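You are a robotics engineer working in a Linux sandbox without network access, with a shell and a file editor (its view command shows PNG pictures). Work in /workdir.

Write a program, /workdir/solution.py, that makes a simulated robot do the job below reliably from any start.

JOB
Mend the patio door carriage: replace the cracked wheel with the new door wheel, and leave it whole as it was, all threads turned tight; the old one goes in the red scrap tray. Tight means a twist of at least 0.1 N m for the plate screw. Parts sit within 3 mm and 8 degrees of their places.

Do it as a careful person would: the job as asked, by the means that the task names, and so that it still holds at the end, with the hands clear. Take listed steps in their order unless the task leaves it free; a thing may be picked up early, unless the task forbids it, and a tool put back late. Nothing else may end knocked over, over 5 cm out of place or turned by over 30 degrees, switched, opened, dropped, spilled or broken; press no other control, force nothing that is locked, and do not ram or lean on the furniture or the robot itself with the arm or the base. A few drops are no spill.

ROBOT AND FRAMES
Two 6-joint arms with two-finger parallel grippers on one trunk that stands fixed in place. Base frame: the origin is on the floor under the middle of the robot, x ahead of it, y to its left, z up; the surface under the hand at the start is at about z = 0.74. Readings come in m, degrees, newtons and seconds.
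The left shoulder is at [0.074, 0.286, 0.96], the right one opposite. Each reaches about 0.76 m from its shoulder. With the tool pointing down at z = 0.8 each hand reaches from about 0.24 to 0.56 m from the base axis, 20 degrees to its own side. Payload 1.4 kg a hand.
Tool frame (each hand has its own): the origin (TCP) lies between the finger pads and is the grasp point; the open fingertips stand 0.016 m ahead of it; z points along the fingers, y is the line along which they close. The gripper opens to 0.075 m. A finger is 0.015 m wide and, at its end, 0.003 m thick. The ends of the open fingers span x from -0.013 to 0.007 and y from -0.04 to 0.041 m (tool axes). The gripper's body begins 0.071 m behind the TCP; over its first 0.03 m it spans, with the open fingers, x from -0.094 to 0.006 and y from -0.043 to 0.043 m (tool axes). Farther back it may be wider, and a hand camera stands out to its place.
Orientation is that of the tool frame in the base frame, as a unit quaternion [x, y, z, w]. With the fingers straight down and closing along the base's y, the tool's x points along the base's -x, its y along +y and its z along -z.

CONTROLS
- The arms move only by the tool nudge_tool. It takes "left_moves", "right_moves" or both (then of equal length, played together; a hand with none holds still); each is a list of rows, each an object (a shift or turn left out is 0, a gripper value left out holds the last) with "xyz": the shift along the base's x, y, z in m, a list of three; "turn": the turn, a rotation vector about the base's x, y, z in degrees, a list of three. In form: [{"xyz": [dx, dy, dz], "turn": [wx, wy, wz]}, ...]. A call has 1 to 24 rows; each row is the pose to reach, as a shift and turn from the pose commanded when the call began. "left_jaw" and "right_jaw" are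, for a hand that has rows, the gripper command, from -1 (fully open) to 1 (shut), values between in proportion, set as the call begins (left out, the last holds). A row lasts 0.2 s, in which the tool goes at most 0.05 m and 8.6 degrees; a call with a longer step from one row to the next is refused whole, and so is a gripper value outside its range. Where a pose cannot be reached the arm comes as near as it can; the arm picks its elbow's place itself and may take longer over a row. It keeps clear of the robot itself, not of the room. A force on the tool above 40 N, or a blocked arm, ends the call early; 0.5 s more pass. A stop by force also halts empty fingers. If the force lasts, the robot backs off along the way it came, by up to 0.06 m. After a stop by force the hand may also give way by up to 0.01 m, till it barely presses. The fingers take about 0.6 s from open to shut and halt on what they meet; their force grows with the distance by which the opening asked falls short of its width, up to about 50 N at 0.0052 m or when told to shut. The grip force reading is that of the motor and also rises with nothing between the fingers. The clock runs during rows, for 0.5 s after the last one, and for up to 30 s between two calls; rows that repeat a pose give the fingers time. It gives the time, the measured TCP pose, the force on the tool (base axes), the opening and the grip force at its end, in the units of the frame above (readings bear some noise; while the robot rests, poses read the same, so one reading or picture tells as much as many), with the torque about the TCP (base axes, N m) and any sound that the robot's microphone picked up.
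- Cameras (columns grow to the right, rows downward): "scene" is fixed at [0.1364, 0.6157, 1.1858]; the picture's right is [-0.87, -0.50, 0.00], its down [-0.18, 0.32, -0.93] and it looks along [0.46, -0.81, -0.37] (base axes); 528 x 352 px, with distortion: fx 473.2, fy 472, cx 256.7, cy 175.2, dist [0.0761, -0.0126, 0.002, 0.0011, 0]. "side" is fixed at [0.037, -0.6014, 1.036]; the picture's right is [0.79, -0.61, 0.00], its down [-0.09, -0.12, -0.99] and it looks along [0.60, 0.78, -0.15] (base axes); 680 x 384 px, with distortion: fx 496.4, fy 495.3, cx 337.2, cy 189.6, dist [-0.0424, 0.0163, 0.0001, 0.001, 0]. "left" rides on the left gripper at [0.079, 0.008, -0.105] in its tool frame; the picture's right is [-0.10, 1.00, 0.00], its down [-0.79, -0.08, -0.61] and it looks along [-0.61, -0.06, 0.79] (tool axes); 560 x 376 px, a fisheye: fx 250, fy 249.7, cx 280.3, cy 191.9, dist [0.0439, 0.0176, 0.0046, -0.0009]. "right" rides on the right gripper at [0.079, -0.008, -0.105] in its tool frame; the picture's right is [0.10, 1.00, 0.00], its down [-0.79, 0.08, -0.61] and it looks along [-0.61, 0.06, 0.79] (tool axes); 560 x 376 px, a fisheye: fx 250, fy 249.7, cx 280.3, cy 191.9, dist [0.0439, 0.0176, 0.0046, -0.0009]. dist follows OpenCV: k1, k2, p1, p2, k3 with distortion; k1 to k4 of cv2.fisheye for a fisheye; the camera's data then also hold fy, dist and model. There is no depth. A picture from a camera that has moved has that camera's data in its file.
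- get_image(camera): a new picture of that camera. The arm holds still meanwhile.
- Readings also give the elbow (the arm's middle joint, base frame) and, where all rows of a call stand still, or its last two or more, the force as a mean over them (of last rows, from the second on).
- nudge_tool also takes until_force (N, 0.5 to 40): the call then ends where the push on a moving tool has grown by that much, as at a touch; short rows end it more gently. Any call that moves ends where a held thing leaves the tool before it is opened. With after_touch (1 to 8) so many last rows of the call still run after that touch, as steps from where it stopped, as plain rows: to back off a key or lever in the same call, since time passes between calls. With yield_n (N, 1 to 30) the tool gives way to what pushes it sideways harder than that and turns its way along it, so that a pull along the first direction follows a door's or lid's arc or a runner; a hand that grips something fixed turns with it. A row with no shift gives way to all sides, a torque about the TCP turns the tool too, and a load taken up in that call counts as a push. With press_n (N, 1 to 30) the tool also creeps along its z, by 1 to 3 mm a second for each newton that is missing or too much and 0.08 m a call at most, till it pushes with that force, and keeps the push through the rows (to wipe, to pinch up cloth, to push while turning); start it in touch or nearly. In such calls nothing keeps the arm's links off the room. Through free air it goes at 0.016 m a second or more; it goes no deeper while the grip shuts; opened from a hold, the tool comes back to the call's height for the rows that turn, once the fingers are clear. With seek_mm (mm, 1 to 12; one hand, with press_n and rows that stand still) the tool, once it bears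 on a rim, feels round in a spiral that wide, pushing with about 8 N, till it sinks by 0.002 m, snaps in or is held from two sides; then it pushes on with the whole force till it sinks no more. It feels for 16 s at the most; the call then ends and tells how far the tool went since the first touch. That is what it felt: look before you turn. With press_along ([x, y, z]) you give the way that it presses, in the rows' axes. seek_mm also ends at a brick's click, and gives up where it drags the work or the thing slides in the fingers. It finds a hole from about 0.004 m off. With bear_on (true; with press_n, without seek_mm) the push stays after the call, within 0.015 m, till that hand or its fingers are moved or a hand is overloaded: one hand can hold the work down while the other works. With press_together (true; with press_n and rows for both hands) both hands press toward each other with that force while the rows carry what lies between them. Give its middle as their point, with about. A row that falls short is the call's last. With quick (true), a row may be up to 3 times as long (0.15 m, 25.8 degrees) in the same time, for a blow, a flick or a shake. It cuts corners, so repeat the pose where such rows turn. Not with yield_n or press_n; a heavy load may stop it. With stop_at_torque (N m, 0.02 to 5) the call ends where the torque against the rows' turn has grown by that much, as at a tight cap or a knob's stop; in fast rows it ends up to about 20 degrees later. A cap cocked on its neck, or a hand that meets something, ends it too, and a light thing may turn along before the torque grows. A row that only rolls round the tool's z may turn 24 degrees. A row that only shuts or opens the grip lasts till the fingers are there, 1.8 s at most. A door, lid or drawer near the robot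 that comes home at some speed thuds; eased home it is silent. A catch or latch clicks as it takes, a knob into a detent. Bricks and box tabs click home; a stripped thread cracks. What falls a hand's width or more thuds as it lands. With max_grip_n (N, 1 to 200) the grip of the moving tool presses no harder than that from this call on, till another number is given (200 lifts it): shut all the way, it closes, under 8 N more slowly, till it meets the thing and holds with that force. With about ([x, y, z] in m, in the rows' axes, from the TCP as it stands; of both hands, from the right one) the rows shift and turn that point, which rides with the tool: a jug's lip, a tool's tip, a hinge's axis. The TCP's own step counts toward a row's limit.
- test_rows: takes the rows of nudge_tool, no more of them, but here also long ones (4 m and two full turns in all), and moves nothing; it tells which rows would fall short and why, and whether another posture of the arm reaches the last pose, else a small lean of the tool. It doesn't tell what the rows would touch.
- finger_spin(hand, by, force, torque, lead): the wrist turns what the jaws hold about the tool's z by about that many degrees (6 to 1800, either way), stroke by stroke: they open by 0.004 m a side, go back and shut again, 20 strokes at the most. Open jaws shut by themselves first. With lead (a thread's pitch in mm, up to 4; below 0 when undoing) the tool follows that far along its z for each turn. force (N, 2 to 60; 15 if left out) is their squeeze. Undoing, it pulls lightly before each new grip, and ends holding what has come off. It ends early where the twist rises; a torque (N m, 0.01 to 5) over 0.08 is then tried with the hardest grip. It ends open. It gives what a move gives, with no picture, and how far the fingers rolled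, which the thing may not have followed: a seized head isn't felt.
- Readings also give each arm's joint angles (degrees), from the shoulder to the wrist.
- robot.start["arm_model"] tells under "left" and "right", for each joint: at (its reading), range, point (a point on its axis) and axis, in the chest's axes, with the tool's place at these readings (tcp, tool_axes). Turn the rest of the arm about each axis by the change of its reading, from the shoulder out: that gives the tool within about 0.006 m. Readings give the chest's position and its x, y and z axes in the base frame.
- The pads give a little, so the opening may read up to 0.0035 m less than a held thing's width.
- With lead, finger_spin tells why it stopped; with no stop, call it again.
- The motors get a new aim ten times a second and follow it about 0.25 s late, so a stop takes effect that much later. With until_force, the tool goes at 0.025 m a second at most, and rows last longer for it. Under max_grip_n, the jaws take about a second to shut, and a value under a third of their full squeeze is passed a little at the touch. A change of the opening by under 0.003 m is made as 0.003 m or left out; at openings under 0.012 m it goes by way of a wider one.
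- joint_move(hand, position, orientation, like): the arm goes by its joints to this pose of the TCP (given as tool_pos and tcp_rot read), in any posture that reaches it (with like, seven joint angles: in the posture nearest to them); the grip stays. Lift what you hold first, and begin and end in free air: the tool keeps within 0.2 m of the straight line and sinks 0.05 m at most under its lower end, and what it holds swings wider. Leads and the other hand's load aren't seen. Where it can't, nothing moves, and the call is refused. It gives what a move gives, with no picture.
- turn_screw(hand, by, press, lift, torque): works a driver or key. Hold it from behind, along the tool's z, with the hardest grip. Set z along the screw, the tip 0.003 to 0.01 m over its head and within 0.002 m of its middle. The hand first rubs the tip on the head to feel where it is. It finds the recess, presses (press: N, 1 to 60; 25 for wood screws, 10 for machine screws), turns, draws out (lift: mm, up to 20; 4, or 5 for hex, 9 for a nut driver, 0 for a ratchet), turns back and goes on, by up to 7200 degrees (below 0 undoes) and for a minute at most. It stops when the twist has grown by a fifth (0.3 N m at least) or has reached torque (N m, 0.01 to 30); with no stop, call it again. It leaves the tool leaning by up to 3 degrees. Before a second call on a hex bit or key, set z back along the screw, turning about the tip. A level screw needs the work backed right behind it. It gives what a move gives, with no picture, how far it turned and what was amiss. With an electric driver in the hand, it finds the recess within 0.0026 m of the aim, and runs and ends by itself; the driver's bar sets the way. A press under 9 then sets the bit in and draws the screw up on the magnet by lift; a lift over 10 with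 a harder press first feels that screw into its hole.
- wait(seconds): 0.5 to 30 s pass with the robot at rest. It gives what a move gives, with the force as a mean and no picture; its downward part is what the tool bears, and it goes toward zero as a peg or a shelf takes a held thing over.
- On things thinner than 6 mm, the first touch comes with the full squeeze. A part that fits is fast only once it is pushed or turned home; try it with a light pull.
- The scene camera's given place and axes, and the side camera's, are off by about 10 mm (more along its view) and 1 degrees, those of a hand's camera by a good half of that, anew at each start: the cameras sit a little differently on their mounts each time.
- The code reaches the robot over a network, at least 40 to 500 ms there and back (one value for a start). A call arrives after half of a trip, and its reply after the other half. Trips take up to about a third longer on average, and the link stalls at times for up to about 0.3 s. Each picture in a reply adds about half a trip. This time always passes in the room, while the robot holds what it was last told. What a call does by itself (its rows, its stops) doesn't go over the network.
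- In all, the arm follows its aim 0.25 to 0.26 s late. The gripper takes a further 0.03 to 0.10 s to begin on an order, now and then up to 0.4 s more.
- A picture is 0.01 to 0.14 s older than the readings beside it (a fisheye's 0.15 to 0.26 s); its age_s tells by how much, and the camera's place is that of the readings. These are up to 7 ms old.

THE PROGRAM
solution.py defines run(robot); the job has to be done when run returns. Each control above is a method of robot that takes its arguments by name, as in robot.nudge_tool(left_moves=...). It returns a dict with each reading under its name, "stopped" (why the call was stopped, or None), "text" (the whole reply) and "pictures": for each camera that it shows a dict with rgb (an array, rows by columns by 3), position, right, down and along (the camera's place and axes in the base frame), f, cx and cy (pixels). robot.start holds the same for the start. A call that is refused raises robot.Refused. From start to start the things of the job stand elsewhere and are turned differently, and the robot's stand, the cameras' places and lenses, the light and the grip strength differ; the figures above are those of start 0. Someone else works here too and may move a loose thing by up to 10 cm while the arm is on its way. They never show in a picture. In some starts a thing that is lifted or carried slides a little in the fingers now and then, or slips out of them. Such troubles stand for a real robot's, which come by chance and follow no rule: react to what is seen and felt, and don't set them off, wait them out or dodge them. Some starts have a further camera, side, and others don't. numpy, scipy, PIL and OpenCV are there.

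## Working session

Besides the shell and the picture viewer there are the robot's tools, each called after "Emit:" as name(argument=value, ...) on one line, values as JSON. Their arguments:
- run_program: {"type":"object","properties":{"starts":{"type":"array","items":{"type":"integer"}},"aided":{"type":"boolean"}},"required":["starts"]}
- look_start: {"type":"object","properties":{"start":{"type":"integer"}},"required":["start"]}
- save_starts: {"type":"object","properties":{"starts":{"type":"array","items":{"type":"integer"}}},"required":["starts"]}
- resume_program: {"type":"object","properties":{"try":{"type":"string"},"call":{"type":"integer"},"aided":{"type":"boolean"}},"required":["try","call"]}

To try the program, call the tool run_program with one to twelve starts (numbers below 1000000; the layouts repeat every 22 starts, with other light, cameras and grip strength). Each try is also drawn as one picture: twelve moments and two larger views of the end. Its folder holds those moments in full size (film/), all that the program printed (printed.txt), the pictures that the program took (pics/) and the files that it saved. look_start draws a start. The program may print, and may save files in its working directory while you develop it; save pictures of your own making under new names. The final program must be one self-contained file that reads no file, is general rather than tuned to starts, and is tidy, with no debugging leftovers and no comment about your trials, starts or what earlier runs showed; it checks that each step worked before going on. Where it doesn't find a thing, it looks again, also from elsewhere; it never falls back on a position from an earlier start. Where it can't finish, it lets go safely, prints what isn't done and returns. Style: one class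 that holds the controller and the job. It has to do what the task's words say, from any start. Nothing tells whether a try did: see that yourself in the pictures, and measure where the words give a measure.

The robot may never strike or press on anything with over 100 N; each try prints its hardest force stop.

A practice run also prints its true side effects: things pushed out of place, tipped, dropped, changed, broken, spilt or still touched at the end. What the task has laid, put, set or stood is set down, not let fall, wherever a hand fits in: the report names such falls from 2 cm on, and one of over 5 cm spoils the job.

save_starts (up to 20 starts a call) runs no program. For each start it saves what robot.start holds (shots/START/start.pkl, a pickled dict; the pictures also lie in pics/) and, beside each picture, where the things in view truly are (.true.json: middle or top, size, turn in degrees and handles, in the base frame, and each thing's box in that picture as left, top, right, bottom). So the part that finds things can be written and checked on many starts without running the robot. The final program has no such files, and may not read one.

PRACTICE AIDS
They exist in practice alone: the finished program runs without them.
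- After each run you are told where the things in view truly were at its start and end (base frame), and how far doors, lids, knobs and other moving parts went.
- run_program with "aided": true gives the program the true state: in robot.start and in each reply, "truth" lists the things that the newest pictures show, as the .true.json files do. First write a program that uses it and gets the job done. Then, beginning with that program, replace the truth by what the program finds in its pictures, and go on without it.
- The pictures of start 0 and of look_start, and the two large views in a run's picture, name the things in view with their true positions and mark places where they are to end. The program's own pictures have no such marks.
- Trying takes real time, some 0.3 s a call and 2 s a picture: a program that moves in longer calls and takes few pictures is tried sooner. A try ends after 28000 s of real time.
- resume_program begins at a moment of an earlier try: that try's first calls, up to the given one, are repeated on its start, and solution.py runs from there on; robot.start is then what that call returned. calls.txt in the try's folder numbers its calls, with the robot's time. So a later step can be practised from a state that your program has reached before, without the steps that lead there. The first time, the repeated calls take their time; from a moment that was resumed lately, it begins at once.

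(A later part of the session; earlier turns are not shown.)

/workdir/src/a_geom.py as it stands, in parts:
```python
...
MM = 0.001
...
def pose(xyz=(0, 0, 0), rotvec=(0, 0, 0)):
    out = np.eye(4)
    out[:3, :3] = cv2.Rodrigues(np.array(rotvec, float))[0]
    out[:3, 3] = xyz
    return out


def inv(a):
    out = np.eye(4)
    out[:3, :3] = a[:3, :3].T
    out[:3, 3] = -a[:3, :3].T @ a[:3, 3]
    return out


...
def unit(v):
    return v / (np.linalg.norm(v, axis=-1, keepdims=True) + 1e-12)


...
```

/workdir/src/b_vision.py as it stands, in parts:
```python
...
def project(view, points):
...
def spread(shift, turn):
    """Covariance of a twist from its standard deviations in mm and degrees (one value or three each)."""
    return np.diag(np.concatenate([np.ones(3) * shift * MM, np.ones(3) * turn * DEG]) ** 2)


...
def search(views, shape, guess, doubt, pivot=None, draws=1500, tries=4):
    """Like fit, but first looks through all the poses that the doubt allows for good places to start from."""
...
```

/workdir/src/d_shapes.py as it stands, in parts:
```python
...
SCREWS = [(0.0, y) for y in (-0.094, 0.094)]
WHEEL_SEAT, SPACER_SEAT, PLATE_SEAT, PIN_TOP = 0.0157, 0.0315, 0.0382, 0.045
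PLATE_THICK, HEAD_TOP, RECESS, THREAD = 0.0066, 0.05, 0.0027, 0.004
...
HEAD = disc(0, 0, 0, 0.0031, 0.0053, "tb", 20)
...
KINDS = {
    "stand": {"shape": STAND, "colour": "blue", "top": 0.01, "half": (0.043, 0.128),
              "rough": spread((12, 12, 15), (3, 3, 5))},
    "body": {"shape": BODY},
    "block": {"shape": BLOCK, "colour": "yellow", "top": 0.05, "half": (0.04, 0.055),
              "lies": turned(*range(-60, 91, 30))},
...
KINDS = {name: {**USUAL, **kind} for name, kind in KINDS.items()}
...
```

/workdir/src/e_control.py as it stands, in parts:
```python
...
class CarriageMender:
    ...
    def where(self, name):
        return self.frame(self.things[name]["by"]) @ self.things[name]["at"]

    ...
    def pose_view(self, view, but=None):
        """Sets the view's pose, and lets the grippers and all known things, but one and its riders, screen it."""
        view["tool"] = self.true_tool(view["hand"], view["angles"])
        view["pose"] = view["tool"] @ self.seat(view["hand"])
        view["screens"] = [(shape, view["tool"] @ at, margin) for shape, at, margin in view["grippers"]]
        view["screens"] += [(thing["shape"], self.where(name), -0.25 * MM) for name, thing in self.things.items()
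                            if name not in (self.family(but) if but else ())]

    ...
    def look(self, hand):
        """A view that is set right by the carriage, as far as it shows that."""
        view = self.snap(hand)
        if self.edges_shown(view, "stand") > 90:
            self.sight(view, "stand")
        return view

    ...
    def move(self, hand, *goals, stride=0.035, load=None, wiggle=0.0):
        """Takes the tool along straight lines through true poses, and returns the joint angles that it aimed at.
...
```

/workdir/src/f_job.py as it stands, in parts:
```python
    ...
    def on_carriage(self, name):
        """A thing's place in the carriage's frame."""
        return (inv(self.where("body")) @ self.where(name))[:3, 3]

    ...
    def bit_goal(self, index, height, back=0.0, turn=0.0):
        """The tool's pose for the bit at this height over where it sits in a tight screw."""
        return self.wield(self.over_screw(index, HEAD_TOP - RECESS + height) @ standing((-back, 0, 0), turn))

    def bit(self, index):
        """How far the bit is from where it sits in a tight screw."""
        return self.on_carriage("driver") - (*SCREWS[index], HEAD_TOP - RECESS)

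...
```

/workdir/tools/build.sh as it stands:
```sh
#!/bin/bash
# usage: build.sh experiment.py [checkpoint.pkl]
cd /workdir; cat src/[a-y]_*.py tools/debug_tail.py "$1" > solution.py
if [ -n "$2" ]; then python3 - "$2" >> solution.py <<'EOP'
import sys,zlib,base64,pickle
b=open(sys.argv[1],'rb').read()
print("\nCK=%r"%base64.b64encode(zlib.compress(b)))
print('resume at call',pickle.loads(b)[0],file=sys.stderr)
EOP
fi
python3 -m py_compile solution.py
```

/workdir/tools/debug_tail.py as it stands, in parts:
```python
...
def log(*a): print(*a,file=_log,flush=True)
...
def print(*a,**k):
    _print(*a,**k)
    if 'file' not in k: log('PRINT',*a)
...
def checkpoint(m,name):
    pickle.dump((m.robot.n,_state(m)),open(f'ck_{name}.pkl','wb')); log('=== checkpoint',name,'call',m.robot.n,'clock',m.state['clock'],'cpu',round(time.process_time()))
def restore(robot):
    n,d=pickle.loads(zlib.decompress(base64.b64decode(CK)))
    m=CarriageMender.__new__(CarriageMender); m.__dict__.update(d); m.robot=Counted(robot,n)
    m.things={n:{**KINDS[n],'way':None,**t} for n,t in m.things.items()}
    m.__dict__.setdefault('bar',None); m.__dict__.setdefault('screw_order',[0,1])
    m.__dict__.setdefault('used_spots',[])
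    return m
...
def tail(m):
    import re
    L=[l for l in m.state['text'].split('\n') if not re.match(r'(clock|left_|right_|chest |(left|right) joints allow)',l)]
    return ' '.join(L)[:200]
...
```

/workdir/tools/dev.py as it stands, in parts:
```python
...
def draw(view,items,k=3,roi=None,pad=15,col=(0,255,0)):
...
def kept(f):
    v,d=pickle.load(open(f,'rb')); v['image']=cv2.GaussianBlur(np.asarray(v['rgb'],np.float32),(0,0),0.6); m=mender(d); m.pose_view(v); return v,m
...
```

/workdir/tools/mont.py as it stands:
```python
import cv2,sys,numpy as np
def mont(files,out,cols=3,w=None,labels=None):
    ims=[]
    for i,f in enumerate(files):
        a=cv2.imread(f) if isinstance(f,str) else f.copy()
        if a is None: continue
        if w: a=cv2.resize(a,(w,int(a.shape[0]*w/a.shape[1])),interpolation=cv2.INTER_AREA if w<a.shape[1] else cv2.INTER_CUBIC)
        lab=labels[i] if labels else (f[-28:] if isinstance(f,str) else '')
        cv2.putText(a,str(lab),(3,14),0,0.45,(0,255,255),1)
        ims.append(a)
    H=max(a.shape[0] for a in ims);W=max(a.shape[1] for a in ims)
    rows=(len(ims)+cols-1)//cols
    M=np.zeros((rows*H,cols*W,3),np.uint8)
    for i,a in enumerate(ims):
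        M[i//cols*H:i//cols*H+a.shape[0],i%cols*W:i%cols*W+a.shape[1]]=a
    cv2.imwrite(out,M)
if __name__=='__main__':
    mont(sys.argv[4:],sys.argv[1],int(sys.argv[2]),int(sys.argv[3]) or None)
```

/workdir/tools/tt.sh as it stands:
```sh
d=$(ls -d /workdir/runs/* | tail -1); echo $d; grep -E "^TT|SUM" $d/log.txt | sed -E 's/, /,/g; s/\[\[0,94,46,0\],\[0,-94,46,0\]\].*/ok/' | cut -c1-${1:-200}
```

Emit:
resume_program(try="runs/080_start64", call=330, aided=true)

```text
start 64: the program ran to its end; ended at 811 s after 39 calls; force stops 0; side effects: bog block power is still touched; picture: runs/081_start64/film.png
truly, at the start (base frame, m): door wheel middle [0.513, 0.181, 0.748], turned -84.0 degrees; door wheel middle [0.484, -0.04, 0.764], turned -90.0 degrees; side plate middle [0.49, 0.0, 0.788], turned -90.0 degrees; plate screw middle [0.49, 0.094, 0.782], turned -90.0 degrees; plate screw middle [0.49, -0.094, 0.782], turned -90.0 degrees; cracked wheel middle [0.484, 0.04, 0.764], turned -90.0 degrees; red scrap tray top [0.606, 0.066, 0.744], turned 90.0 degrees; electric cross screwdriver middle [0.558, -0.268, 0.899], turned -81.0 degrees; carriage body middle [0.49, 0.0, 0.767], turned -90.0 degrees; way bar (green end pushed in: it drives in; red: o middle [0.553, -0.268, 0.848], slid to 0.005 (shut -0.005, open 0.005); electric cross screwdriver shaft middle [0.558, -0.268, 0.795], turned to -0.0 degrees (shut 0.0, open 360.0); tool block middle [0.559, -0.268, 0.775], turned -81.0 degrees; scrap tray middle [0.606, 0.066, 0.754], turned 0.0 degrees
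truly, at the end (base frame, m): door wheel middle [0.484, 0.04, 0.764], turned -146.0 degrees; spacer ring middle [0.483, 0.04, 0.775], turned -91.0 degrees; door wheel middle [0.484, -0.04, 0.764], turned -90.0 degrees; spacer ring middle [0.484, -0.04, 0.775], turned -90.0 degrees; side plate middle [0.49, 0.001, 0.788], turned -89.0 degrees; plate screw middle [0.492, 0.091, 0.787], turned 68.0 degrees; plate screw middle [0.49, -0.094, 0.786], turned 13.0 degrees; cracked wheel middle [0.608, 0.064, 0.752], turned -143.0 degrees; red scrap tray top [0.606, 0.066, 0.744], turned 90.0 degrees; electric cross screwdriver middle [0.491, 0.092, 0.946], turned -56.0 degrees; way bar (green end pushed in: it drives in; red: o middle [0.487, 0.089, 0.895], slid to 0.005 (shut -0.005, open 0.005); electric cross screwdriver shaft middle [0.491, 0.091, 0.842], turned to 10179.3 degrees (shut 0.0, open 360.0); carriage body middle [0.49, 0.0, 0.767], turned -90.0 degrees; scrap tray middle [0.606, 0.066, 0.754], turned 0.0 degrees; leaflet middle [0.794, -0.073, 0.873], turned -91.0 degrees; tool block middle [0.558, -0.268, 0.775], turned -81.0 degrees
truly, parts that move: way bar (green end pushed in: it drives in; red: o slides from -5 (shut) to 5 (open) mm: 5 at the start, -5 to 5 on the way, 5 at the end; electric cross screwdriver shaft turns from 0 (shut) to 360 (open) degrees: -0 at the start, -0 to 10196.3 on the way, 10179.3 at the end
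```

```bash
cd /workdir; tools/tt.sh 220
```

```text
/workdir/runs/081_start64
TT set 356 [ 2.8 91.7 52.1] [[0,0,49,1]] [[0,-94,46,0],[4,91,47,6]] [[3,91,52,10196.3]] 
TT pressed 357 [ 2.8 90.6 51.3] [[0,0,49,1]] [[0,-94,46,0],[4,91,47,4]] [[3,91,53,10196.3]] 
TT dragged 358 [ 2.6 92.1 51.3] [[0,0,49,1]] [[0,-94,46,0],[4,91,47,2]] [[4,91,53,10196.3]] 
TT watched 360 [ 2.9 93.1 52.1] [[0,0,48,0]] [[0,-94,46,0],[3,91,47,2]] [[3,91,53,10196.3]] 
TT dragged 361 [ 2.8 92.7 50.8] [[0,1,48,0]] [[0,-94,46,0],[3,91,47,2]] [[3,91,53,10196.3]] 
TT watched 363 [ 1.9 92.2 52.2] [[0,0,48,0]] [[0,-94,46,0],[3,91,47,2]] [[3,91,53,10196.3]] 
TT dragged 364 [ 1.5 91.3 50.9] [[0,0,48,0]] [[0,-94,46,0],[3,91,47,2]] [[3,91,53,10196.3]] 
TT watched 366 [ 1.7 92.7 52.2] [[0,0,48,0]] [[0,-94,46,0],[3,91,47,2]] [[2,91,53,10196.3]] 
TT dragged 367 [ 1.4 91.7 50.8] [[0,0,48,0]] [[0,-94,46,0],[2,91,47,5]] [[2,92,53,10179.3]] 
TT watched 369 [ 1.4 92.1 52.3] [[0,1,48,0]] [[0,-94,46,0],[2,91,47,2]] [[2,91,53,10179.3]] 
```

```bash
cd /workdir; cat > exp/e45.py <<'EOF'
def screws(m):
    o=m.body_truth
    S=sorted([np.round((np.array(t['centre'])-o)/MM).astype(int).tolist()+[t.get('tilt')] for t in m.robot.truth if t['name']=='plate screw'],key=lambda s:s[1])
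    P=[np.round((np.array(t['centre'])-o)/MM).astype(int).tolist()+[t.get('tilt')] for t in m.robot.truth if t['name']=='side plate']
    B=[np.round((np.array(t['pivot'])-o)/MM).astype(int).tolist()+[t['now']] for t in m.robot.truth if 'shaft' in t['name']]
    return P,S,B
def T(m,tag):
    log('TT',tag,m.robot.n,np.round(m.on_carriage('driver')/MM,1),*screws(m),m.state['right_wrist_force'],tail(m))
def run(robot):
    m=restore(robot); W=KINDS['driver']['weight']
    try:
        way=unit(np.array([-2.0,3,0]))
        for over in (2,4,6,8,10):
            g=pose(m.where('body')[:3,:3]@way*over*MM)@m.bit_goal(INDEX,m.bit(INDEX)[2])
            m.move('right',g,load=W-3,stride=0.002); T(m,'dragged %d'%over)
            m.look('right'); T(m,'seen')
            if m.bit(INDEX)[:2]@way[:2]>0.5*MM: break
        checkpoint(m,'dragged')
    except Exception: print(traceback.format_exc()[-600:])
INDEX=1
EOF
tools/build.sh exp/e45.py runs/081_start64/ck_dragged.pkl
```

```text
resume at call 369
```

Emit:
resume_program(try="runs/081_start64", call=369, aided=true)

```text
start 64: the program ran to its end; ended at 817 s after 8 calls; force stops 0; side effects: bog block power is still touched; picture: runs/082_start64/film.png
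truly, at the start (base frame, m): door wheel middle [0.513, 0.181, 0.748], turned -84.0 degrees; door wheel middle [0.484, -0.04, 0.764], turned -90.0 degrees; side plate middle [0.49, 0.0, 0.788], turned -90.0 degrees; plate screw middle [0.49, 0.094, 0.782], turned -90.0 degrees; plate screw middle [0.49, -0.094, 0.782], turned -90.0 degrees; cracked wheel middle [0.484, 0.04, 0.764], turned -90.0 degrees; red scrap tray top [0.606, 0.066, 0.744], turned 90.0 degrees; electric cross screwdriver middle [0.558, -0.268, 0.899], turned -81.0 degrees; carriage body middle [0.49, 0.0, 0.767], turned -90.0 degrees; way bar (green end pushed in: it drives in; red: o middle [0.553, -0.268, 0.848], slid to 0.005 (shut -0.005, open 0.005); electric cross screwdriver shaft middle [0.558, -0.268, 0.795], turned to -0.0 degrees (shut 0.0, open 360.0); tool block middle [0.559, -0.268, 0.775], turned -81.0 degrees; scrap tray middle [0.606, 0.066, 0.754], turned 0.0 degrees
truly, at the end (base frame, m): door wheel middle [0.484, 0.04, 0.764], turned -146.0 degrees; spacer ring middle [0.483, 0.039, 0.775], turned -90.0 degrees; door wheel middle [0.484, -0.04, 0.764], turned -90.0 degrees; side plate middle [0.49, -0.001, 0.788], turned -89.0 degrees; plate screw middle [0.49, 0.094, 0.786], turned 52.0 degrees; plate screw middle [0.49, -0.094, 0.786], turned 13.0 degrees; cracked wheel middle [0.608, 0.064, 0.752], turned -143.0 degrees; red scrap tray top [0.606, 0.066, 0.744], turned 90.0 degrees; electric cross screwdriver middle [0.488, 0.094, 0.945], turned -56.0 degrees; way bar (green end pushed in: it drives in; red: o middle [0.484, 0.091, 0.895], slid to 0.005 (shut -0.005, open 0.005); electric cross screwdriver shaft middle [0.489, 0.094, 0.841], turned to 10179.3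 degrees (shut 0.0, open 360.0); carriage body middle [0.49, 0.0, 0.767], turned -90.0 degrees; scrap tray middle [0.606, 0.066, 0.754], turned 0.0 degrees; leaflet middle [0.794, -0.073, 0.873], turned -91.0 degrees; tool block middle [0.558, -0.268, 0.775], turned -81.0 degrees
truly, parts that move: way bar (green end pushed in: it drives in; red: o slides from -5 (shut) to 5 (open) mm: 5 at the start, 5 to 5 on the way, 5 at the end; electric cross screwdriver shaft turns from 0 (shut) to 360 (open) degrees: -0 at the start, -0 to 10196.3 on the way, 10179.3 at the end
```

```bash
cd /workdir; tools/tt.sh 220
```

```text
/workdir/runs/082_start64
TT dragged 2 370 [-0.1 91.1 51.1] [[0,1,48,0]] [[0,-94,46,0],[1,90,47,2]] [[1,90,53,10179.3]] [-0.6,-1.2,-1.9] 
TT seen 371 [ 0.3 91.9 52.3] [[0,1,48,0]] [[0,-94,46,0],[1,90,47,2]] [[1,90,53,10179.3]] [-0.6,-1.2,-1.9] 
TT dragged 4 372 [-0.2 91.4 51.1] [[0,1,48,0]] [[0,-94,46,0],[1,90,47,2]] [[1,90,52,10179.3]] [0.0,0.6,0.0] 
TT seen 373 [ 0.1 92.2 52.3] [[0,1,48,0]] [[0,-94,46,0],[1,90,47,2]] [[1,90,52,10179.3]] [0.0,0.6,0.0] 
TT dragged 6 374 [-0.5 91.6 50.9] [[0,1,48,0]] [[0,-94,46,0],[1,90,47,2]] [[1,90,53,10179.3]] [-0.4,-0.6,-0.5] 
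TT seen 375 [-0.1 92.2 52.4] [[0,1,48,0]] [[0,-94,46,0],[1,90,47,2]] [[1,90,53,10179.3]] [-0.4,-0.6,-0.5] 
TT dragged 8 376 [-2.3 94.3 51.2] [[0,-1,48,0]] [[0,-94,46,0],[0,94,46,0]] [[0,95,53,10179.3]] [-1.2,-0.6,-2.8] 
TT seen 377 [-2.8 94.7 52. ] [[0,-1,48,0]] [[0,-94,46,0],[0,94,46,0]] [[-1,94,52,10179.3]] [-1.2,-0.6,-2.8] 
```

```bash
cd /workdir; cat tools/firstbad.py; python3 tools/firstbad.py 2>&1 | cut -c1-230 | tail -70
```

```text
import glob,re,ast
import numpy as np
for f in sorted(glob.glob('runs/0[1-9]*/log.txt')):
    L=open(f).read().split('\n'); prev=None; was=False; out=0
    for i,l in enumerate(L):
        if l.startswith('      T '):
            s=[ast.literal_eval(a)+[int(b)] for a,b in re.findall(r'e screw (\[[^]]*\]) (\d+)',l)]
            p=[ast.literal_eval(a)+[int(b)] for a,b in re.findall(r'e plate (\[[^]]*\]) (\d+)',l)]
        elif l.startswith('TT'):
            q=re.findall(r'\[(-?\d+), (-?\d+), (-?\d+), (\d+)\]',l)
            q=[list(map(int,x)) for x in q]
            p=[x for x in q if abs(x[1])<20]; s=[x for x in q if abs(x[1])>60]
        else: continue
        if not p or len(s)<2 or abs(p[0][0])>6 or abs(p[0][1])>6 or p[0][2]>64: continue
        s.sort(key=lambda x:-x[1])
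        bad=any(np.hypot(x[0]-p[0][0],abs(x[1]-p[0][1])-94)>3.2 or x[3]>10 for x in s)
        if bad and not was and prev and out<2: print(f[5:-8],L[i-1][:22] if l[0]==' ' else l[:10],'| before',prev,'| after',p,s); out+=1
        was=bad; prev=(p,s)
024_start0 >> pushed 39.4 [-0.4,  | before ([[2, 0, 55, 1]], [[3, 95, 49, 1], [4, -93, 48, 1]]) | after [[0, -1, 50, 1]] [[4, 97, 47, 2], [0, -94, 46, 0]]
025_start0 >> seeking  plate@[0.2 | before ([[0, -1, 57, 0]], [[1, 94, 51, 0], [1, -94, 51, 0]]) | after [[0, 0, 52, 1]] [[4, 98, 47, 1], [0, -94, 46, 0]]
026_start2 >> seeking  plate@[-0. | before ([[1, -1, 58, 0]], [[2, 94, 52, 0], [2, -94, 52, 0]]) | after [[0, 0, 52, 0]] [[5, 97, 47, 2], [0, -94, 46, 0]]
031_start11 >> seeking  plate@[0.3 | before ([[0, 0, 57, 0]], [[1, 95, 52, 0], [1, -93, 51, 0]]) | after [[1, 0, 52, 1]] [[5, 98, 47, 1], [0, -94, 46, 0]]
031_start16 >> seeking  plate@[-0. | before ([[1, -1, 58, 0]], [[2, 94, 52, 0], [2, -94, 52, 0]]) | after [[1, 0, 52, 1]] [[6, 97, 47, 1], [0, -94, 46, 0]]
031_start7 >> seeking  plate@[1.0 | before ([[0, 0, 58, 0]], [[1, 94, 51, 0], [2, -94, 52, 0]]) | after [[1, 0, 53, 1]] [[0, 94, 46, 0], [8, -94, 48, 1]]
034_start4 >> seeking  plate@[0.1 | before ([[0, 0, 61, 0]], [[0, 95, 55, 0], [0, -93, 55, 0]]) | after [[0, 1, 52, 0]] [[4, 98, 47, 1], [0, -94, 46, 0]]
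039_start28 >> seeking  plate@[0.4 | before ([[0, 0, 58, 0]], [[1, 95, 52, 0], [1, -93, 52, 0]]) | after [[0, 0, 51, 1]] [[0, 94, 46, 0], [-7, -100, 53, 74]]
039_start30 >> seeking  plate@[-0. | before ([[0, 0, 60, 0]], [[1, 94, 54, 0], [1, -94, 54, 0]]) | after [[1, 0, 52, 1]] [[4, 98, 47, 1], [0, -94, 46, 0]]
039_start40 >> seeking  plate@[-0. | before ([[0, -1, 59, 0]], [[0, 93, 54, 0], [0, -95, 53, 0]]) | after [[0, 0, 54, 0]] [[-7, 91, 48, 2], [0, -94, 47, 0]]
039_start41 >> seeking  plate@[0.5 | before ([[1, -1, 59, 0]], [[2, 93, 53, 0], [1, -94, 52, 0]]) | after [[1, 0, 53, 0]] [[8, 94, 47, 0], [2, -93, 47, 0]]
044_start40 TT plain 2 | before ([[0, -1, 61, 0]], [[1, 94, 56, 0], [1, -94, 55, 0]]) | after [[0, 0, 51, 1]] [[5, 97, 47, 1], [0, -94, 46, 0]]
047_start40 TT loosed  | before ([[2, -2, 58, 0]], [[3, 92, 52, 0], [3, -96, 52, 0]]) | after [[4, -2, 52, 12]] [[4, 92, 47, 14], [4, -96, 47, 15]]
048_start40 TT plain 3 | before ([[-1, 0, 58, 0]], [[0, 94, 52, 0], [-1, -94, 52, 0]]) | after [[-1, -1, 50, 1]] [[0, 94, 46, 0], [-5, -98, 47, 1]]
050_start40 TT plain 2 | before ([[0, 1, 58, 0]], [[0, 96, 52, 0], [1, -93, 51, 0]]) | after [[-1, 0, 48, 0]] [[2, 98, 49, 63], [0, -94, 46, 0]]
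053_start40 TT fast [- | before ([[0, -1, 60, 1]], [[1, 94, 55, 1], [0, -94, 53, 1]]) | after [[-1, -1, 48, 0]] [[0, 94, 46, 17], [0, -94, 46, 0]]
055_start40 >>    creep [-0.3, -0. | before ([[0, -1, 56, 0]], [[0, 94, 49, 0], [1, -94, 50, 0]]) | after [[0, -1, 52, 1]] [[0, 94, 46, 0], [4, -92, 47, 2]]
058_start47 >> seeking  plate@[-0. | before ([[1, 0, 60, 0]], [[2, 96, 53, 0], [2, -92, 54, 0]]) | after [[1, 1, 52, 0]] [[4, 98, 47, 1], [5, -90, 47, 0]]
058_start51 >> seeking  plate@[-0. | before ([[1, 0, 59, 0]], [[2, 95, 53, 0], [2, -93, 53, 0]]) | after [[0, 0, 49, 1]] [[0, 94, 46, 0], [5, -91, 47, 0]]
059_start40 TT plain 3 | before ([[-1, -2, 60, 3]], [[-1, 92, 55, 3], [-1, -97, 54, 3]]) | after [[0, -1, 51, 3]] [[0, 84, 47, 3], [0, -94, 46, 0]]
060_start47 >> seeking  plate@[0.1 | before ([[0, -2, 60, 0]], [[1, 92, 54, 0], [0, -96, 54, 0]]) | after [[0, 0, 51, 1]] [[4, 90, 47, 1], [0, -94, 46, 0]]
062_start40 >> let go   | before ([[1, 0, 48, 0]], [[0, 94, 46, 0], [-1, -94, 48, 3]]) | after [[1, 0, 48, 0]] [[0, 94, 46, 0], [-4, -94, 49, 62]]
066_start64 >> seeking  plate@[-1. | before ([[0, -2, 57, 0]], [[2, 93, 51, 0], [1, -95, 51, 0]]) | after [[0, -1, 48, 0]] [[3, 89, 49, 65], [0, -94, 46, 0]]
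069_start64 TT down [[ | before ([[0, 0, 52, 1]], [[1, 95, 47, 1], [0, -94, 46, 0]]) | after [[0, 0, 51, 1]] [[5, 98, 47, 2], [0, -94, 46, 0]]
073_start64 TT   down  | before ([[0, -1, 52, 2]], [[1, 93, 49, 2], [0, -94, 46, 0]]) | after [[0, -1, 50, 1]] [[-6, 96, 47, 5], [0, -94, 46, 0]]
074_start64 TT 7 337 [ | before ([[-1, -1, 48, 0]], [[1, 95, 54, 0], [0, 94, 46, 0], [0, -94, 55, 0], [0, -94, 46, 0]]) | after [[-1, -1, 48, 0]] [[2, 95, 56, 0], [0, 94, 46, 0], [1, -94, 55, 0], [0, -94, 46, 0]]
075_start64 TT 1 306 [ | before ([[0, 0, 49, 0]], [[1, 95, 57, 0], [0, 94, 46, 0], [1, -93, 56, 0], [0, -94, 46, 0]]) | after [[0, -1, 48, 0]] [[1, 94, 55, 0], [0, 94, 46, 0], [1, -95, 56, 0], [1, -96, 46, 22]]
075_start64 TT 10 365  | before ([[-1, 0, 48, 0]], [[0, 94, 55, 0], [-1, 94, 46, 0], [0, -94, 54, 0], [-1, -94, 46, 0]]) | after [[-1, -1, 48, 0]] [[91, 264, 4, 75], [-1, 92, 56, 0], [1, -94, 57, 0], [0, -94, 46, 0]]
```

```bash
cd /workdir; cat exp/e42.py; cat tools/mkck.py; cat tools/ed.py
```

```text
def screws(m):
    o=m.body_truth
    S=sorted([np.round((np.array(t['centre'])-o)/MM).astype(int).tolist()+[t.get('tilt')] for t in m.robot.truth if t['name']=='plate screw'],key=lambda s:-s[1])
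    P=[np.round((np.array(t['centre'])-o)/MM).astype(int).tolist()+[t.get('tilt')] for t in m.robot.truth if t['name']=='side plate']
    return P,S
def ends(m):
    return np.round((apply(inv(m.where('body'))@m.where('plate'),[(*xy,0) for xy in SCREWS[::-1]])-[(*xy,0) for xy in SCREWS[::-1]])/MM,1).tolist()
def T(m,tag):
    log('TT',tag,m.robot.n,ends(m),*screws(m),tail(m))
def bad(m):
    P,S=screws(m)
    return len(S)<2 or any(np.hypot(s[0]-P[0][0]+0.1*PITCH,abs(s[1]-P[0][1])-94)>3.6 or s[3]>28 for s in S)
def run(robot):
    m=restore(robot); name='plate'; weight=2.7; rng=np.random.default_rng(SEED); n=0
    turn = heading(m.carry(name, FINE_WAYS, [m.where("body") @ m.home(name)])) - heading(m.where("body"))
    def goal(z,aside,roll):
        return m.where('body')@standing((*aside,z),turn)@pose((-0.006,0,0),(roll*DEG,PITCH*DEG,0))@pose((0.006,0,0))@inv(m.things[name]['at'])
    try:
        m.travel("right", m.seat_goal(name, turn, PIN_TOP + 0.022), exactly=True)
        view = m.look("right"); m.find_body(view); m.find_held(view); log_truth(m,'hover')
        for k in range(COUNT):
            aside=AIM+rng.uniform(-1,1,2)*SPREAD
            if k%2==0:
                view = m.look("right"); m.find_body(view); m.find_held(view)
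            m.settle('right',goal(HOVER,aside,0))
            before=(screws(m)[1],)
            if bad(m): T(m,'SUM BAD hovering'); break
            m.move('right',goal(0.040,aside,0),stride=0.005,load=weight-1.0)
            log('TT',k,m.robot.n,*before,'->',*screws(m),tail(m))
            if bad(m): log('SUM BAD at',k); break
            n+=screws(m)[0][0][2]<53
            m.move('right',goal(0.056,AIM,0),stride=0.006,load=weight)
            if bad(m): T(m,'SUM BAD going up'); break
        log('SUM good',n)
    except Exception: print(traceback.format_exc()[-600:])
SEED=2; COUNT=50; ROLL=3.0; SPREAD=0.0005; HOVER=0.054; PITCH=5; AIM=np.array([0.0,0])*MM; STEPS=(0.046,0.044)
import sys,pickle,glob
run,call=sys.argv[1],int(sys.argv[2])
n=max(k for k in (int(f.split('v_')[-1][:-4]) for f in glob.glob(run+'/v_*.pkl')) if k<=call)
pickle.dump((call,pickle.load(open(f'{run}/v_{n}.pkl','rb'))[1]),open(f'{run}/ck_c{call}.pkl','wb'))
def sub(f,a,b,n=1):
    f='/workdir/src/'+f
    s=open(f).read(); assert s.count(a)>=1,(f,a)
    assert n!=1 or s.count(a)==1,(f,a,s.count(a))
    open(f,'w').write(s.replace(a,b))
def between(f,a,b,new):
    f='/workdir/src/'+f
    s=open(f).read(); assert s.count(a)==1,(a,s.count(a)); i=s.index(a); j=s.index(b,i)
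    open(f,'w').write(s[:i]+new+s[j:])
```

```bash
cd /workdir; for r in 045 046 047 049 051 052 054 056 057; do d=$(ls -d runs/${r}_* | head -1); echo "== $d"; grep -E "^TT|SUM" $d/log.txt | sed -E 's/, /,/g' | cut -c1-150 | head -14; done 2>&1 | head -130
```

```text
== runs/045_start40
TT ready 254 [ 0.1 -0.9 46.3] [[0,-1,56,0]] [[1,92,50,0],[0,-96,50,0]] 
TT loosed 255 [ 0.1 -0.6 46.5] [[0,0,48,0]] [[0,94,46,0],[0,-94,46,0]] 
TT up 261 [-0.1 -0.2 50.3] [[0,-1,60,0]] [[1,93,54,0],[0,-95,54,0]] 
TT ready 263 [-0.8 -1.1 45.8] [[-1,-2,55,0]] [[0,92,49,0],[-1,-96,50,0]] 
TT loosed 264 [ 1.2 -0.2 48.8] [[-1,0,48,0]] [[0,94,46,0],[0,-94,46,0]] 
== runs/046_start40
TT ready 254 [ 0.1 -0.9 46.3] [[0,-1,56,0]] [[1,92,50,0],[0,-96,50,0]] 
TT loosed 255 [ 0.1 -0.6 46.5] [[0,0,48,0]] [[0,94,46,0],[0,-94,46,0]] 
TT up 262 [ 0.5 -0.4 50.1] [[0,-1,60,0]] [[1,93,54,0],[0,-95,54,0]] 
TT ready 266 [ 0.1 -1.8 46.8] [[0,-2,56,0]] [[1,92,50,0],[0,-96,50,0]] 
TT loosed 267 [-0.  -1.1 46.7] [[-1,0,48,0]] [[0,94,46,0],[0,-94,46,0]] 
TT up 274 [-0.  -0.1 48.9] [[0,0,58,0]] [[1,94,52,0],[1,-93,52,0]] 
TT ready 275 [ 0.9  0.4 48.7] [[1,1,59,0]] [[1,95,53,0],[2,-93,53,0]] 
TT loosed 276 [ 2.9  1.4 49.9] [[-1,-1,48,0]] [[0,94,46,0],[0,-94,46,0]] 
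== runs/047_start40
TT ready 256 [ 2.1 -1.3 48.4] [[2,-2,58,0]] [[3,92,52,0],[3,-96,52,0]] 
TT loosed 257 [ 2.2 -1.2 46.8] [[4,-2,52,12]] [[4,92,47,14],[4,-96,47,15]] 
TT BAD at 0
== runs/049_start40
TT plain 253 [-0.7  0.5 37.9] [[-1,0,48,0]] [[0,94,46,0],[0,-94,46,0]] 
TT up 254 [-0.1  0.1 42.3] [[0,0,52,0]] [[0,94,46,0],[0,-94,46,0]] 
TT down 255 [-1.1 -0.6 38.7] [[-1,-1,48,0]] [[0,94,46,0],[0,-94,46,0]] 
TT up 256 [-0.6 -0.1 42.4] [[0,-1,52,0]] [[0,94,46,0],[0,-94,46,0]] 
TT down 257 [-0.8 -0.6 38.4] [[-1,-1,48,0]] [[0,94,46,0],[0,-94,46,0]] 
TT up 258 [-0.3 -0.7 42.6] [[0,-1,52,0]] [[0,94,46,0],[0,-94,46,0]] 
TT down 259 [-1.  -0.5 39.6] [[-1,-1,49,0]] [[0,94,46,0],[0,-94,46,0]] 
TT up 260 [-0.1  0.1 42.5] [[0,-1,52,0]] [[0,94,46,0],[0,-94,46,0]] 
TT down 261 [-0.6 -0.6 40.6] [[-1,-1,50,0]] [[0,94,46,0],[0,-94,46,0]] 
TT up 262 [-0.6  0.8 42.8] [[0,-1,52,0]] [[0,94,46,0],[0,-95,46,0]] 
TT down 263 [-0.9 -0.3 39.3] [[-1,-1,48,0]] [[0,94,46,0],[0,-94,46,0]] 
TT up 264 [-0.   0.1 42.5] [[0,-1,52,0]] [[0,94,46,0],[0,-95,46,0]] 
TT down 265 [-1.  -0.6 39.5] [[-1,-1,49,0]] [[0,94,46,0],[0,-94,46,0]] 
TT up 266 [-0.4  0.1 42.9] [[0,-1,52,0]] [[0,94,46,0],[0,-95,47,0]] 
== runs/051_start40
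TT 0 [ 1.1  0.1 47. ] [1,-1,56] [[1,93],[2,-95]] -> ([[-1,0,48,0]],[[1,92,47,38],[-2,-97,48,35]])
TT BAD at 0
== runs/052_start40
TT fast [0.0,0.0,-2.7] 252 [ 1.6  0.8 52.9] [[0,0,59,0]] [[1,93,53,0],[1,-95,53,0]] 
TT up 254 [ 0.2 -0.  49.8] [[0,-1,59,0]] [[1,92,53,0],[1,-95,53,0]] 
TT fast [-0.6,0.8,-2.3] 254 [ 1.6  0.6 52.8] [[0,-1,59,0]] [[1,92,53,0],[1,-95,53,0]] 
TT up 255 [-0.5 -0.3 52. ] [[0,-1,61,0]] [[0,92,55,0],[0,-96,55,0]] 
TT fast [0.1,0.6,-1.8] 255 [ 0.9  0.3 55. ] [[0,-1,61,0]] [[0,92,55,0],[0,-96,55,0]] 
TT up 257 [ 0.2 -0.2 50.1] [[1,-1,59,0]] [[1,92,53,0],[1,-96,53,0]] 
TT fast [1.3,-0.5,-2.1] 257 [ 1.6  0.5 53.1] [[1,-1,59,0]] [[1,92,53,0],[1,-96,53,0]] 
TT up 262 [-0.4  0.1 49.5] [[0,-1,59,0]] [[1,92,52,0],[0,-96,53,0]] 
TT fast [0.1,0.7,-2.3] 262 [ 1.   0.7 52.5] [[0,-1,59,0]] [[1,92,52,0],[0,-96,53,0]] 
TT up 265 [ 0.9  0.1 50.5] [[1,0,60,0]] [[2,93,54,0],[1,-95,54,0]] 
TT fast [-0.8,-0.4,-3.3] 265 [ 2.3  0.8 53.5] [[1,0,60,0]] [[2,93,54,0],[1,-95,54,0]] 
TT up 267 [-0.4 -0.7 48.4] [[0,-1,58,0]] [[1,92,52,0],[0,-96,52,0]] 
TT fast [-0.3,1.3,-2.6] 267 [ 1.  -0.  51.4] [[0,-1,58,0]] [[1,92,52,0],[0,-96,52,0]] 
TT up 269 [ 0.6  0.6 50.9] [[1,-1,60,0]] [[2,93,55,0],[1,-95,54,0]] 
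== runs/054_start40
SUM good descents 0
== runs/056_start40
TT start 318 [ 0.3  0.  40.7] [[0,-1,51,1]] [[0,94,46,0],[5,-91,47,1]] 
TT plain 319 [-0.5  1.  39.3] [[0,0,50,1]] [[0,94,46,0],[4,-91,47,1]] 
TT waited 320 [-0.5  1.2 39.4] [[-1,0,50,2]] [[0,94,46,0],[4,-91,47,2]] 
TT released 322 [-0.9  2.  38.9] [[-1,0,48,0]] [[0,94,46,0],[4,-91,47,0]] 
TT waited 323 [-0.8  2.  38.8] [[-1,0,48,0]] [[0,94,46,0],[3,-91,47,0]] 
TT gripped 324 [-1.   1.7 38.8] [[-1,0,48,0]] [[0,94,46,0],[0,-94,46,19]] 
TT lifted 325 [-1.3  0.8 44. ] [[-1,0,52,0]] [[0,94,46,0],[-1,-95,46,0]] 
TT waited 326 [-1.3  0.6 44.9] [[-1,0,52,0]] [[-1,93,46,0],[-1,-95,46,0]] 
TT shaken 327 [ 0.9  1.5 52.2] [[1,1,60,1]] [[2,95,55,1],[1,-93,53,1]] 
TT shaken 328 [ 1.5  1.3 51.9] [[2,0,61,1]] [[2,94,55,1],[3,-94,54,1]] 
TT plain 329 [-1.   1.3 39. ] [[-1,-1,48,0]] [[0,94,46,0],[0,-94,46,0]] 
== runs/057_start40
TT start 318 [ 0.3  0.  40.7] [[0,-1,51,1]] [[0,94,46,0],[5,-91,47,1]] 
TT plain 319 [-0.5  0.9 39.4] [[0,0,50,1]] [[0,94,46,0],[4,-91,47,1]] 
TT lifted 320 [ 0.1  1.6 39.9] [[0,0,50,1]] [[0,94,46,0],[5,-91,47,3]] 
TT waited 321 [ 0.1  0.8 40.1] [[0,0,50,1]] [[0,94,46,0],[8,-91,47,1]] 
TT lifted 322 [-0.1  0.9 42.1] [[0,0,52,1]] [[0,94,46,0],[8,-91,49,1]] 
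TT lifted 323 [-1.5 -0.7 49.1] [[-2,-1,59,1]] [[-1,93,51,1],[6,-91,55,1]] 
TT waited 324 [-1.4 -0.7 49.3] [[-1,-1,59,1]] [[0,93,51,1],[6,-91,55,1]] 
TT waited 325 [-1.3 -0.7 49.4] [[-1,-1,59,1]] [[0,93,51,1],[6,-91,56,1]] 
TT waited 326 [-1.1 -0.6 49.5] [[-1,-1,60,1]] [[0,93,51,1],[6,-91,56,2]] 
TT waited 327 [-0.9 -0.4 49.8] [[-1,-1,60,1]] [[0,93,51,1],[5,-91,56,0]] 
TT shaken 328 [-1.3  0.7 52.8] [[-1,0,63,1]] [[0,94,55,1],[5,-91,59,1]] 
TT shaken 329 [-1.  -0.2 51.8] [[-1,-1,62,2]] [[0,93,53,2],[7,-92,58,1]] 
TT shaken 330 [ 0.8  0.3 49.4] [[1,-1,59,1]] [[2,93,51,1],[8,-92,56,3]] 
TT plain 331 [-0.6  0.5 39.7] [[-1,-1,50,1]] [[0,94,46,0],[7,-91,47,1]] 
```

```bash
cd /workdir; cat tools/dev.py; cat tools/crop.py; grep -nE "^snap|^TT" runs/080_start64/log.txt | head -8; grep -nE "^snap|^TT" runs/081_start64/log.txt | head -20; ls runs/081_start64/pics | head -30; sed -n '/^def fit/,/^def search/p' src/b_vision.py; sed -n '/^def search/,$p' src/b_vision.py
```

```text
import sys,glob,json,pickle,time,os
_fs=sorted(glob.glob('/workdir/src/[a-y]_*.py'))
exec(''.join(open(f).read() for f in _fs))
np.set_printoptions(precision=4,suppress=True,linewidth=170)
sys.path.insert(0,'/workdir/tools')
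from mont import mont
from crop import crop
def load(f):
    d=json.load(open(f[:-4]+'.json')); d['rgb']=cv2.imread(f)[...,::-1].copy(); d['file']=f
    return make_view(d)
def draw(view,items,k=3,roi=None,pad=15,col=(0,255,0)):
    pts=[project(view,apply(at,visible_edges(view,sh,at)[0])) for sh,at in items]
    allp=np.vstack(pts+[np.zeros((0,2))])
    H,W=view['rgb'].shape[:2]
    if roi is None:
        roi=(0,0,W,H) if not len(allp) else (int(max(0,allp[:,0].min()-pad)),int(max(0,allp[:,1].min()-pad)),int(min(W,allp[:,0].max()+pad)),int(min(H,allp[:,1].max()+pad)))
    if k>20: k=min(k/(roi[2]-roi[0]),0.75*k/(roi[3]-roi[1]))
    b=crop(np.ascontiguousarray(view['rgb'][...,::-1]),*roi,k)
    for i,p in enumerate(pts):
        for u in p:
            cv2.circle(b,tuple(np.round(((u-roi[:2]+0.5)*k-0.5)*16).astype(int).tolist()),16,[col,(255,0,255),(0,255,255),(255,255,0)][i%4],-1,cv2.LINE_AA,4)
    return b
def fmt(g): return np.round(np.r_[g[:3]/MM,g[3:]/DEG],2)
def bundle(make,D,views,ats,free,iters=6,doubt=None,reach=2,shared=False,quiet=False):
    """refine dims D[free] and per-view (or shared) poses"""
    D=dict(D); ats=[a.copy() for a in ats]
    nv=1 if shared else len(views)
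    P=np.linalg.inv(spread(20,10) if doubt is None else doubt)
    for it in range(iters):
        sh=make(D); shs=[make({**D,k:D[k]+1e-7}) for k in free]
        n=len(free)+6*nv; H=np.zeros((n,n)); g=np.zeros(n); res=[]
        for i,(v,at) in enumerate(zip(views,ats)):
            j=0 if shared else i
            eye=v['pose'][:3,3]; le=apply(inv(at),eye)
            E=edge_points(sh,le); pts=apply(at,E[:,:3]); keep=in_sight(v,pts)&~hidden(eye,pts,sh,at)
            if keep.sum()<3: continue
            pts=pts[keep]; u=project(v,pts); t=unit(project(v,pts+1e-5*E[keep,3:]@at[:3,:3].T)-u); nn=t[:,::-1]*(1,-1)
            off,w=find_edges(v,u,nn,reach); w=w/(1+(off/(0.4*reach))**2)**2
            J=np.zeros((len(u),n))
            for a,s2 in enumerate(shs):
                E2=edge_points(s2,le)
                if len(E2)==len(E): J[:,a]=((project(v,apply(at,E2[keep,:3]))-u)*nn).sum(1)/1e-7
            for a in range(6):
                J[:,len(free)+6*j+a]=((project(v,apply(twist(1e-6*np.eye(6)[a],at[:3,3]),pts))-u)*nn).sum(1)/1e-6
            H+=J.T@(J*w[:,None]); g+=J.T@(w*off); res.append((w*off**2).sum()/w.sum())
        for j in range(nv): H[len(free)+6*j:len(free)+6*j+6,len(free)+6*j:len(free)+6*j+6]+=P
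        H[np.arange(len(free)),np.arange(len(free))]+=1/.005**2
        x=np.linalg.solve(H,g)
        for a,k in enumerate(free): D[k]+=x[a]
        for i in range(len(views)):
            j=0 if shared else i
            ats[i]=moved(ats[i],x[len(free)+6*j:len(free)+6*j+6])
    sd=np.sqrt(np.diag(np.linalg.inv(H)))
    if not quiet: print('rms',round(float(np.sqrt(np.mean(res))),3),' '.join(f'{k}={D[k]*1000:.2f}({sd[a]*1000:.2f})' for a,k in enumerate(free)))
    return D,ats
def layout(s):
    th={}
    for k in (s,s+22,s-22):
        for f in glob.glob(f'/workdir/shots/{k}/pics/*.true.json'):
            for t in json.load(open(f))['things']:
                n=t['name']
                if n=='door wheel' and t['centre'][2]<0.755: n='new'
                th[n]=t
    return th
def mender(d):
    m=CarriageMender.__new__(CarriageMender); m.__dict__.update(d); m.things={n:{**KINDS[n],'way':None,**t} for n,t in m.things.items()}; m.__dict__.setdefault('used_spots',[]); return m
def kept(f):
    v,d=pickle.load(open(f,'rb')); v['image']=cv2.GaussianBlur(np.asarray(v['rgb'],np.float32),(0,0),0.6); m=mender(d); m.pose_view(v); return v,m
def ck(f): return mender(pickle.load(open(f,'rb'))[1])
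def log(*a): print(*a)
def log_view(*a): pass
import cv2,sys,numpy as np
def crop(f,x0,y0,x1,y1,k,grid=True):
    a=cv2.imread(f) if isinstance(f,str) else f
    b=cv2.resize(a[y0:y1,x0:x1],None,fx=k,fy=k,interpolation=cv2.INTER_CUBIC)
    if grid:
        for x in range((x0+19)//20*20,x1,20):
            X=int((x-x0+0.5)*k); cv2.line(b,(X,0),(X,6),(0,255,255)); cv2.putText(b,str(x),(X-10,18),0,0.4,(0,255,255))
        for y in range((y0+19)//20*20,y1,20):
            Y=int((y-y0+0.5)*k); cv2.line(b,(0,Y),(6,Y),(0,255,255)); cv2.putText(b,str(y),(8,Y+4),0,0.4,(0,255,255))
    return b
if __name__=='__main__':
    cv2.imwrite(sys.argv[1],crop(sys.argv[2],*map(int,sys.argv[3:7]),float(sys.argv[7])))
1:snap right v_302
3:TT start 302 [[1, 0, 51, 5]] [[0, -94, 46, 0], [5, 90, 47, 2]] [[66, -268, 6]] 
5:TT unloaded 303 [[1, 0, 51, 5]] [[0, -94, 46, 0], [5, 91, 47, 2]] [[66, -268, 6]] 
7:TT released 304 [[0, 0, 50, 1]] [[0, -94, 46, 0], [3, 90, 47, 5]] [[66, -268, 6]] 
9:snap right v_306
11:TT clear 306 [[0, 0, 50, 1]] [[0, -94, 46, 0], [3, 90, 47, 5]] [[66, -268, 6]] 
16:snap right v_310
25:snap right v_312
3:snap right v_332
11:snap left v_335
13:snap right v_336
26:snap left v_341
28:snap right v_342
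39:snap left v_346
41:snap right v_347
50:snap left v_350
52:snap right v_351
69:snap left v_355
71:snap right v_356
75:TT set 356 [ 2.8 91.7 52.1] [[0, 0, 49, 1]] [[0, -94, 46, 0], [4, 91, 47, 6]] [[3, 91, 52, 10196.3]] 
77:TT pressed 357 [ 2.8 90.6 51.3] [[0, 0, 49, 1]] [[0, -94, 46, 0], [4, 91, 47, 4]] [[3, 91, 53, 10196.3]] 
79:TT dragged 358 [ 2.6 92.1 51.3] [[0, 0, 49, 1]] [[0, -94, 46, 0], [4, 91, 47, 2]] [[4, 91, 53, 10196.3]] 
80:snap left v_359
82:snap right v_360
86:TT watched 360 [ 2.9 93.1 52.1] [[0, 0, 48, 0]] [[0, -94, 46, 0], [3, 91, 47, 2]] [[3, 91, 53, 10196.3]] 
88:TT dragged 361 [ 2.8 92.7 50.8] [[0, 1, 48, 0]] [[0, -94, 46, 0], [3, 91, 47, 2]] [[3, 91, 53, 10196.3]] 
89:snap left v_362
91:snap right v_363
381_right.json
381_right.png
385_left.json
385_left.png
386_right.json
386_right.png
391_left.json
391_left.png
392_right.json
392_right.png
396_left.json
396_left.png
397_right.json
397_right.png
401_left.json
401_left.png
402_right.json
402_right.png
406_left.json
406_left.png
407_right.json
407_right.png
410_left.json
410_left.png
411_right.json
411_right.png
413_left.json
413_left.png
414_right.json
414_right.png
def fit(views, shape, guess, doubt, pivot=None, start=None, reaches=(5, 3.5, 2.5, 2, 1.5, 1.5)):
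    """Lays the shape's edges on those in the views. doubt is the covariance of the guess, as a twist about the pivot.

    Returns the pose "at", its covariance "doubt", the "share" of the edges that was found and their "count".
    """
    pivot = guess[:3, 3] if pivot is None else pivot
    prior = np.linalg.inv(doubt)
    step = np.zeros(6) if start is None else np.array(start, float)
    nudges = 1e-5 * np.eye(6)
    result = {"at": guess, "doubt": doubt, "share": 0.0, "count": 0.0, "step": np.zeros(6), "surprise": 0.0}
    for reach in reaches:
        at = twist(step, pivot) @ guess
        nudged = np.array([twist(step + nudge, pivot) @ guess for nudge in nudges])
        slopes, offsets, weights = [np.zeros((0, 6))], [[]], [[]]
        for view in views:
            local, normals = visible_edges(view, shape, at)
            if len(local):
                pixels = project(view, apply(at, local))
                shifted = project(view, local @ nudged[:, :3, :3].transpose(0, 2, 1) + nudged[:, None, :3, 3])
                slopes.append((((shifted - pixels) * normals).sum(-1) / 1e-5).T.clip(-1e5, 1e5))
                offset, weight = find_edges(view, pixels, normals, reach)
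                offsets.append(offset)
                weights.append(weight)
        slopes, offsets, weights = np.vstack(slopes), np.concatenate(offsets), np.concatenate(weights)
        if len(offsets) < 6:
            return result
        change = np.zeros(6)
        for width in (reach, reach * 0.6, reach * 0.4, reach * 0.4):
            trust = weights / (1 + ((offsets - slopes @ change) / width) ** 2) ** 2
            information = slopes.T @ (slopes * trust[:, None]) + prior
            change = np.linalg.solve(information, slopes.T @ (trust * offsets) - prior @ step)
        step = step + change
        count = float((weights * np.exp(-0.5 * ((offsets - slopes @ change) / 0.6) ** 2)).sum())
        result = {"at": twist(step, pivot) @ guess, "doubt": np.linalg.inv(information), "step": step,
                  "share": count / len(offsets), "count": count, "surprise": float(step @ prior @ step)}
    return result


def search(views, shape, guess, doubt, pivot=None, draws=1500, tries=4):
def search(views, shape, guess, doubt, pivot=None, draws=1500, tries=4):
    """Like fit, but first looks through all the poses that the doubt allows for good places to start from."""
    pivot = guess[:3, 3] if pivot is None else pivot
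    root = np.linalg.cholesky(doubt)
    rng = np.random.default_rng(0)
    seen = [(view,) + visible_edges(view, shape, guess) for view in views]
    seen = [(view, local[::len(local) // 150 + 1], normals[::len(local) // 150 + 1])
            for view, local, normals in seen if len(local)]

    def merit(draw, blur):
        steps = draw @ root.T
        turns = Rotation.from_rotvec(steps[:, 3:]).as_matrix().transpose(0, 2, 1)
        total = -0.004 * (draw ** 2).sum(1)
        for view, local, normals in seen:
            pixels = project(view, (apply(guess, local) - pivot) @ turns + pivot + steps[:, None, :3])
            total += sample_edge_map(view, blur, pixels, normals).mean(1) / len(seen)
        return total

    crowd = rng.normal(size=(draws, 6))
    crowd[0] = 0
    leaders = crowd[np.argsort(-merit(crowd, 3.0))[:12]]
    for blur, stride in ((3.0, 0.4), (3.0, 0.25), (2.0, 0.2), (2.0, 0.12), (1.0, 0.1), (1.0, 0.05)):
        crowd = leaders[:, None] + stride * rng.normal(size=(len(leaders), 50, 6)) * (np.arange(50) > 0)[:, None]
        merits = merit(crowd.reshape(-1, 6), blur).reshape(len(leaders), -1)
        leaders = crowd[np.arange(len(leaders)), merits.argmax(1)][np.argsort(-merits.max(1))]
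    fits = [fit(views, shape, guess, doubt, pivot, root @ draw) for draw in leaders[:tries]]
    return max(fits, key=lambda found: found["share"] - 0.002 * found["surprise"])


def sample_edge_map(view, blur, pixels, normals):
    """How much edge of the right direction lies near each pixel."""
    maps = view.setdefault("edge maps", {})
    if blur not in maps:
        dx, dy = (cv2.Sobel(view["image"], cv2.CV_32F, k, 1 - k) / 8 for k in (1, 0))
        xx, yy, xy = (dx * dx).sum(-1), (dy * dy).sum(-1), (dx * dy).sum(-1)
        size = np.sqrt(xx + yy) + 1e-6
        weight = ((size - 3) / 12).clip(0, 1) / size ** 2
        layers = np.dstack([(xx + yy) * weight, (xx - yy) * weight, 2 * xy * weight]).astype(np.float32)
        maps[blur] = cv2.GaussianBlur(layers, (0, 0), blur) * (1 + blur) / 2
    nx, ny = normals[:, 0], normals[:, 1]
    layers = sample(maps[blur], pixels)
    aligned = layers[..., 1] * (nx * nx - ny * ny) + layers[..., 2] * 2 * nx * ny
    return np.minimum(0.8 * aligned + 0.2 * layers[..., 0], 0.7) * in_frame(view, pixels)
```

```bash
cd /workdir; cat > tools/heads2.py <<'EOF'
exec(open('/workdir/tools/dev.py').read())
ims=[]
for f in sys.argv[1:]:
    v,m=kept(f)
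    for i,xy in enumerate(SCREWS):
        hole=m.where('body')@pose((*xy,PLATE_SEAT+PLATE_THICK+THREAD))
        u=project(v,hole[None,:3,3])[0]
        if not(20<u[0]<540 and 20<u[1]<356): continue
        m.pose_view(v,'plate')
        r=search([v],HEAD,hole,spread((4,4,0.5),0.01))
        print(f,i,round(r['share'],2),int(r['count']),np.round((inv(hole)@r['at'])[:3,3]/MM,1))
        roi=(int(u[0])-30,int(u[1])-25,int(u[0])+30,int(u[1])+25)
        roi=tuple(np.clip(roi,0,(560,376,560,376)).tolist())
        ims.append(cv2.resize(draw(v,[(HEAD,r['at'])],5,roi),(300,250)))
while len(ims)%5: ims.append(ims[0]*0)
cv2.imwrite('/workdir/tmp.png',np.vstack([np.hstack(ims[i:i+5]) for i in range(0,len(ims),5)]))
EOF
python3 tools/heads2.py runs/080_start64/v_302.pkl runs/080_start64/v_306.pkl runs/081_start64/v_332.pkl runs/081_start64/v_335.pkl runs/081_start64/v_336.pkl runs/081_start64/v_341.pkl runs/081_start64/v_342.pkl
```

```text
runs/080_start64/v_302.pkl 0 0.68 21 [-0.2  0.5  0. ]
runs/080_start64/v_302.pkl 1 0.6 19 [ 4.9 -1.8  0.1]
runs/080_start64/v_306.pkl 0 0.45 14 [ 0.4 -1.2  0. ]
runs/080_start64/v_306.pkl 1 0.58 18 [ 3.1 -3.   0. ]
runs/081_start64/v_332.pkl 1 0.56 13 [ 1.8 -4.3 -0. ]
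runs/081_start64/v_335.pkl 0 0.59 18 [ 0.8 -1.6  0.1]
runs/081_start64/v_335.pkl 1 0.51 16 [ 0.1  4.6 -0.1]
runs/081_start64/v_341.pkl 0 0.33 10 [ 1.2  2.  -0.1]
runs/081_start64/v_341.pkl 1 0.51 16 [ 0.1  4.8 -0.2]
```

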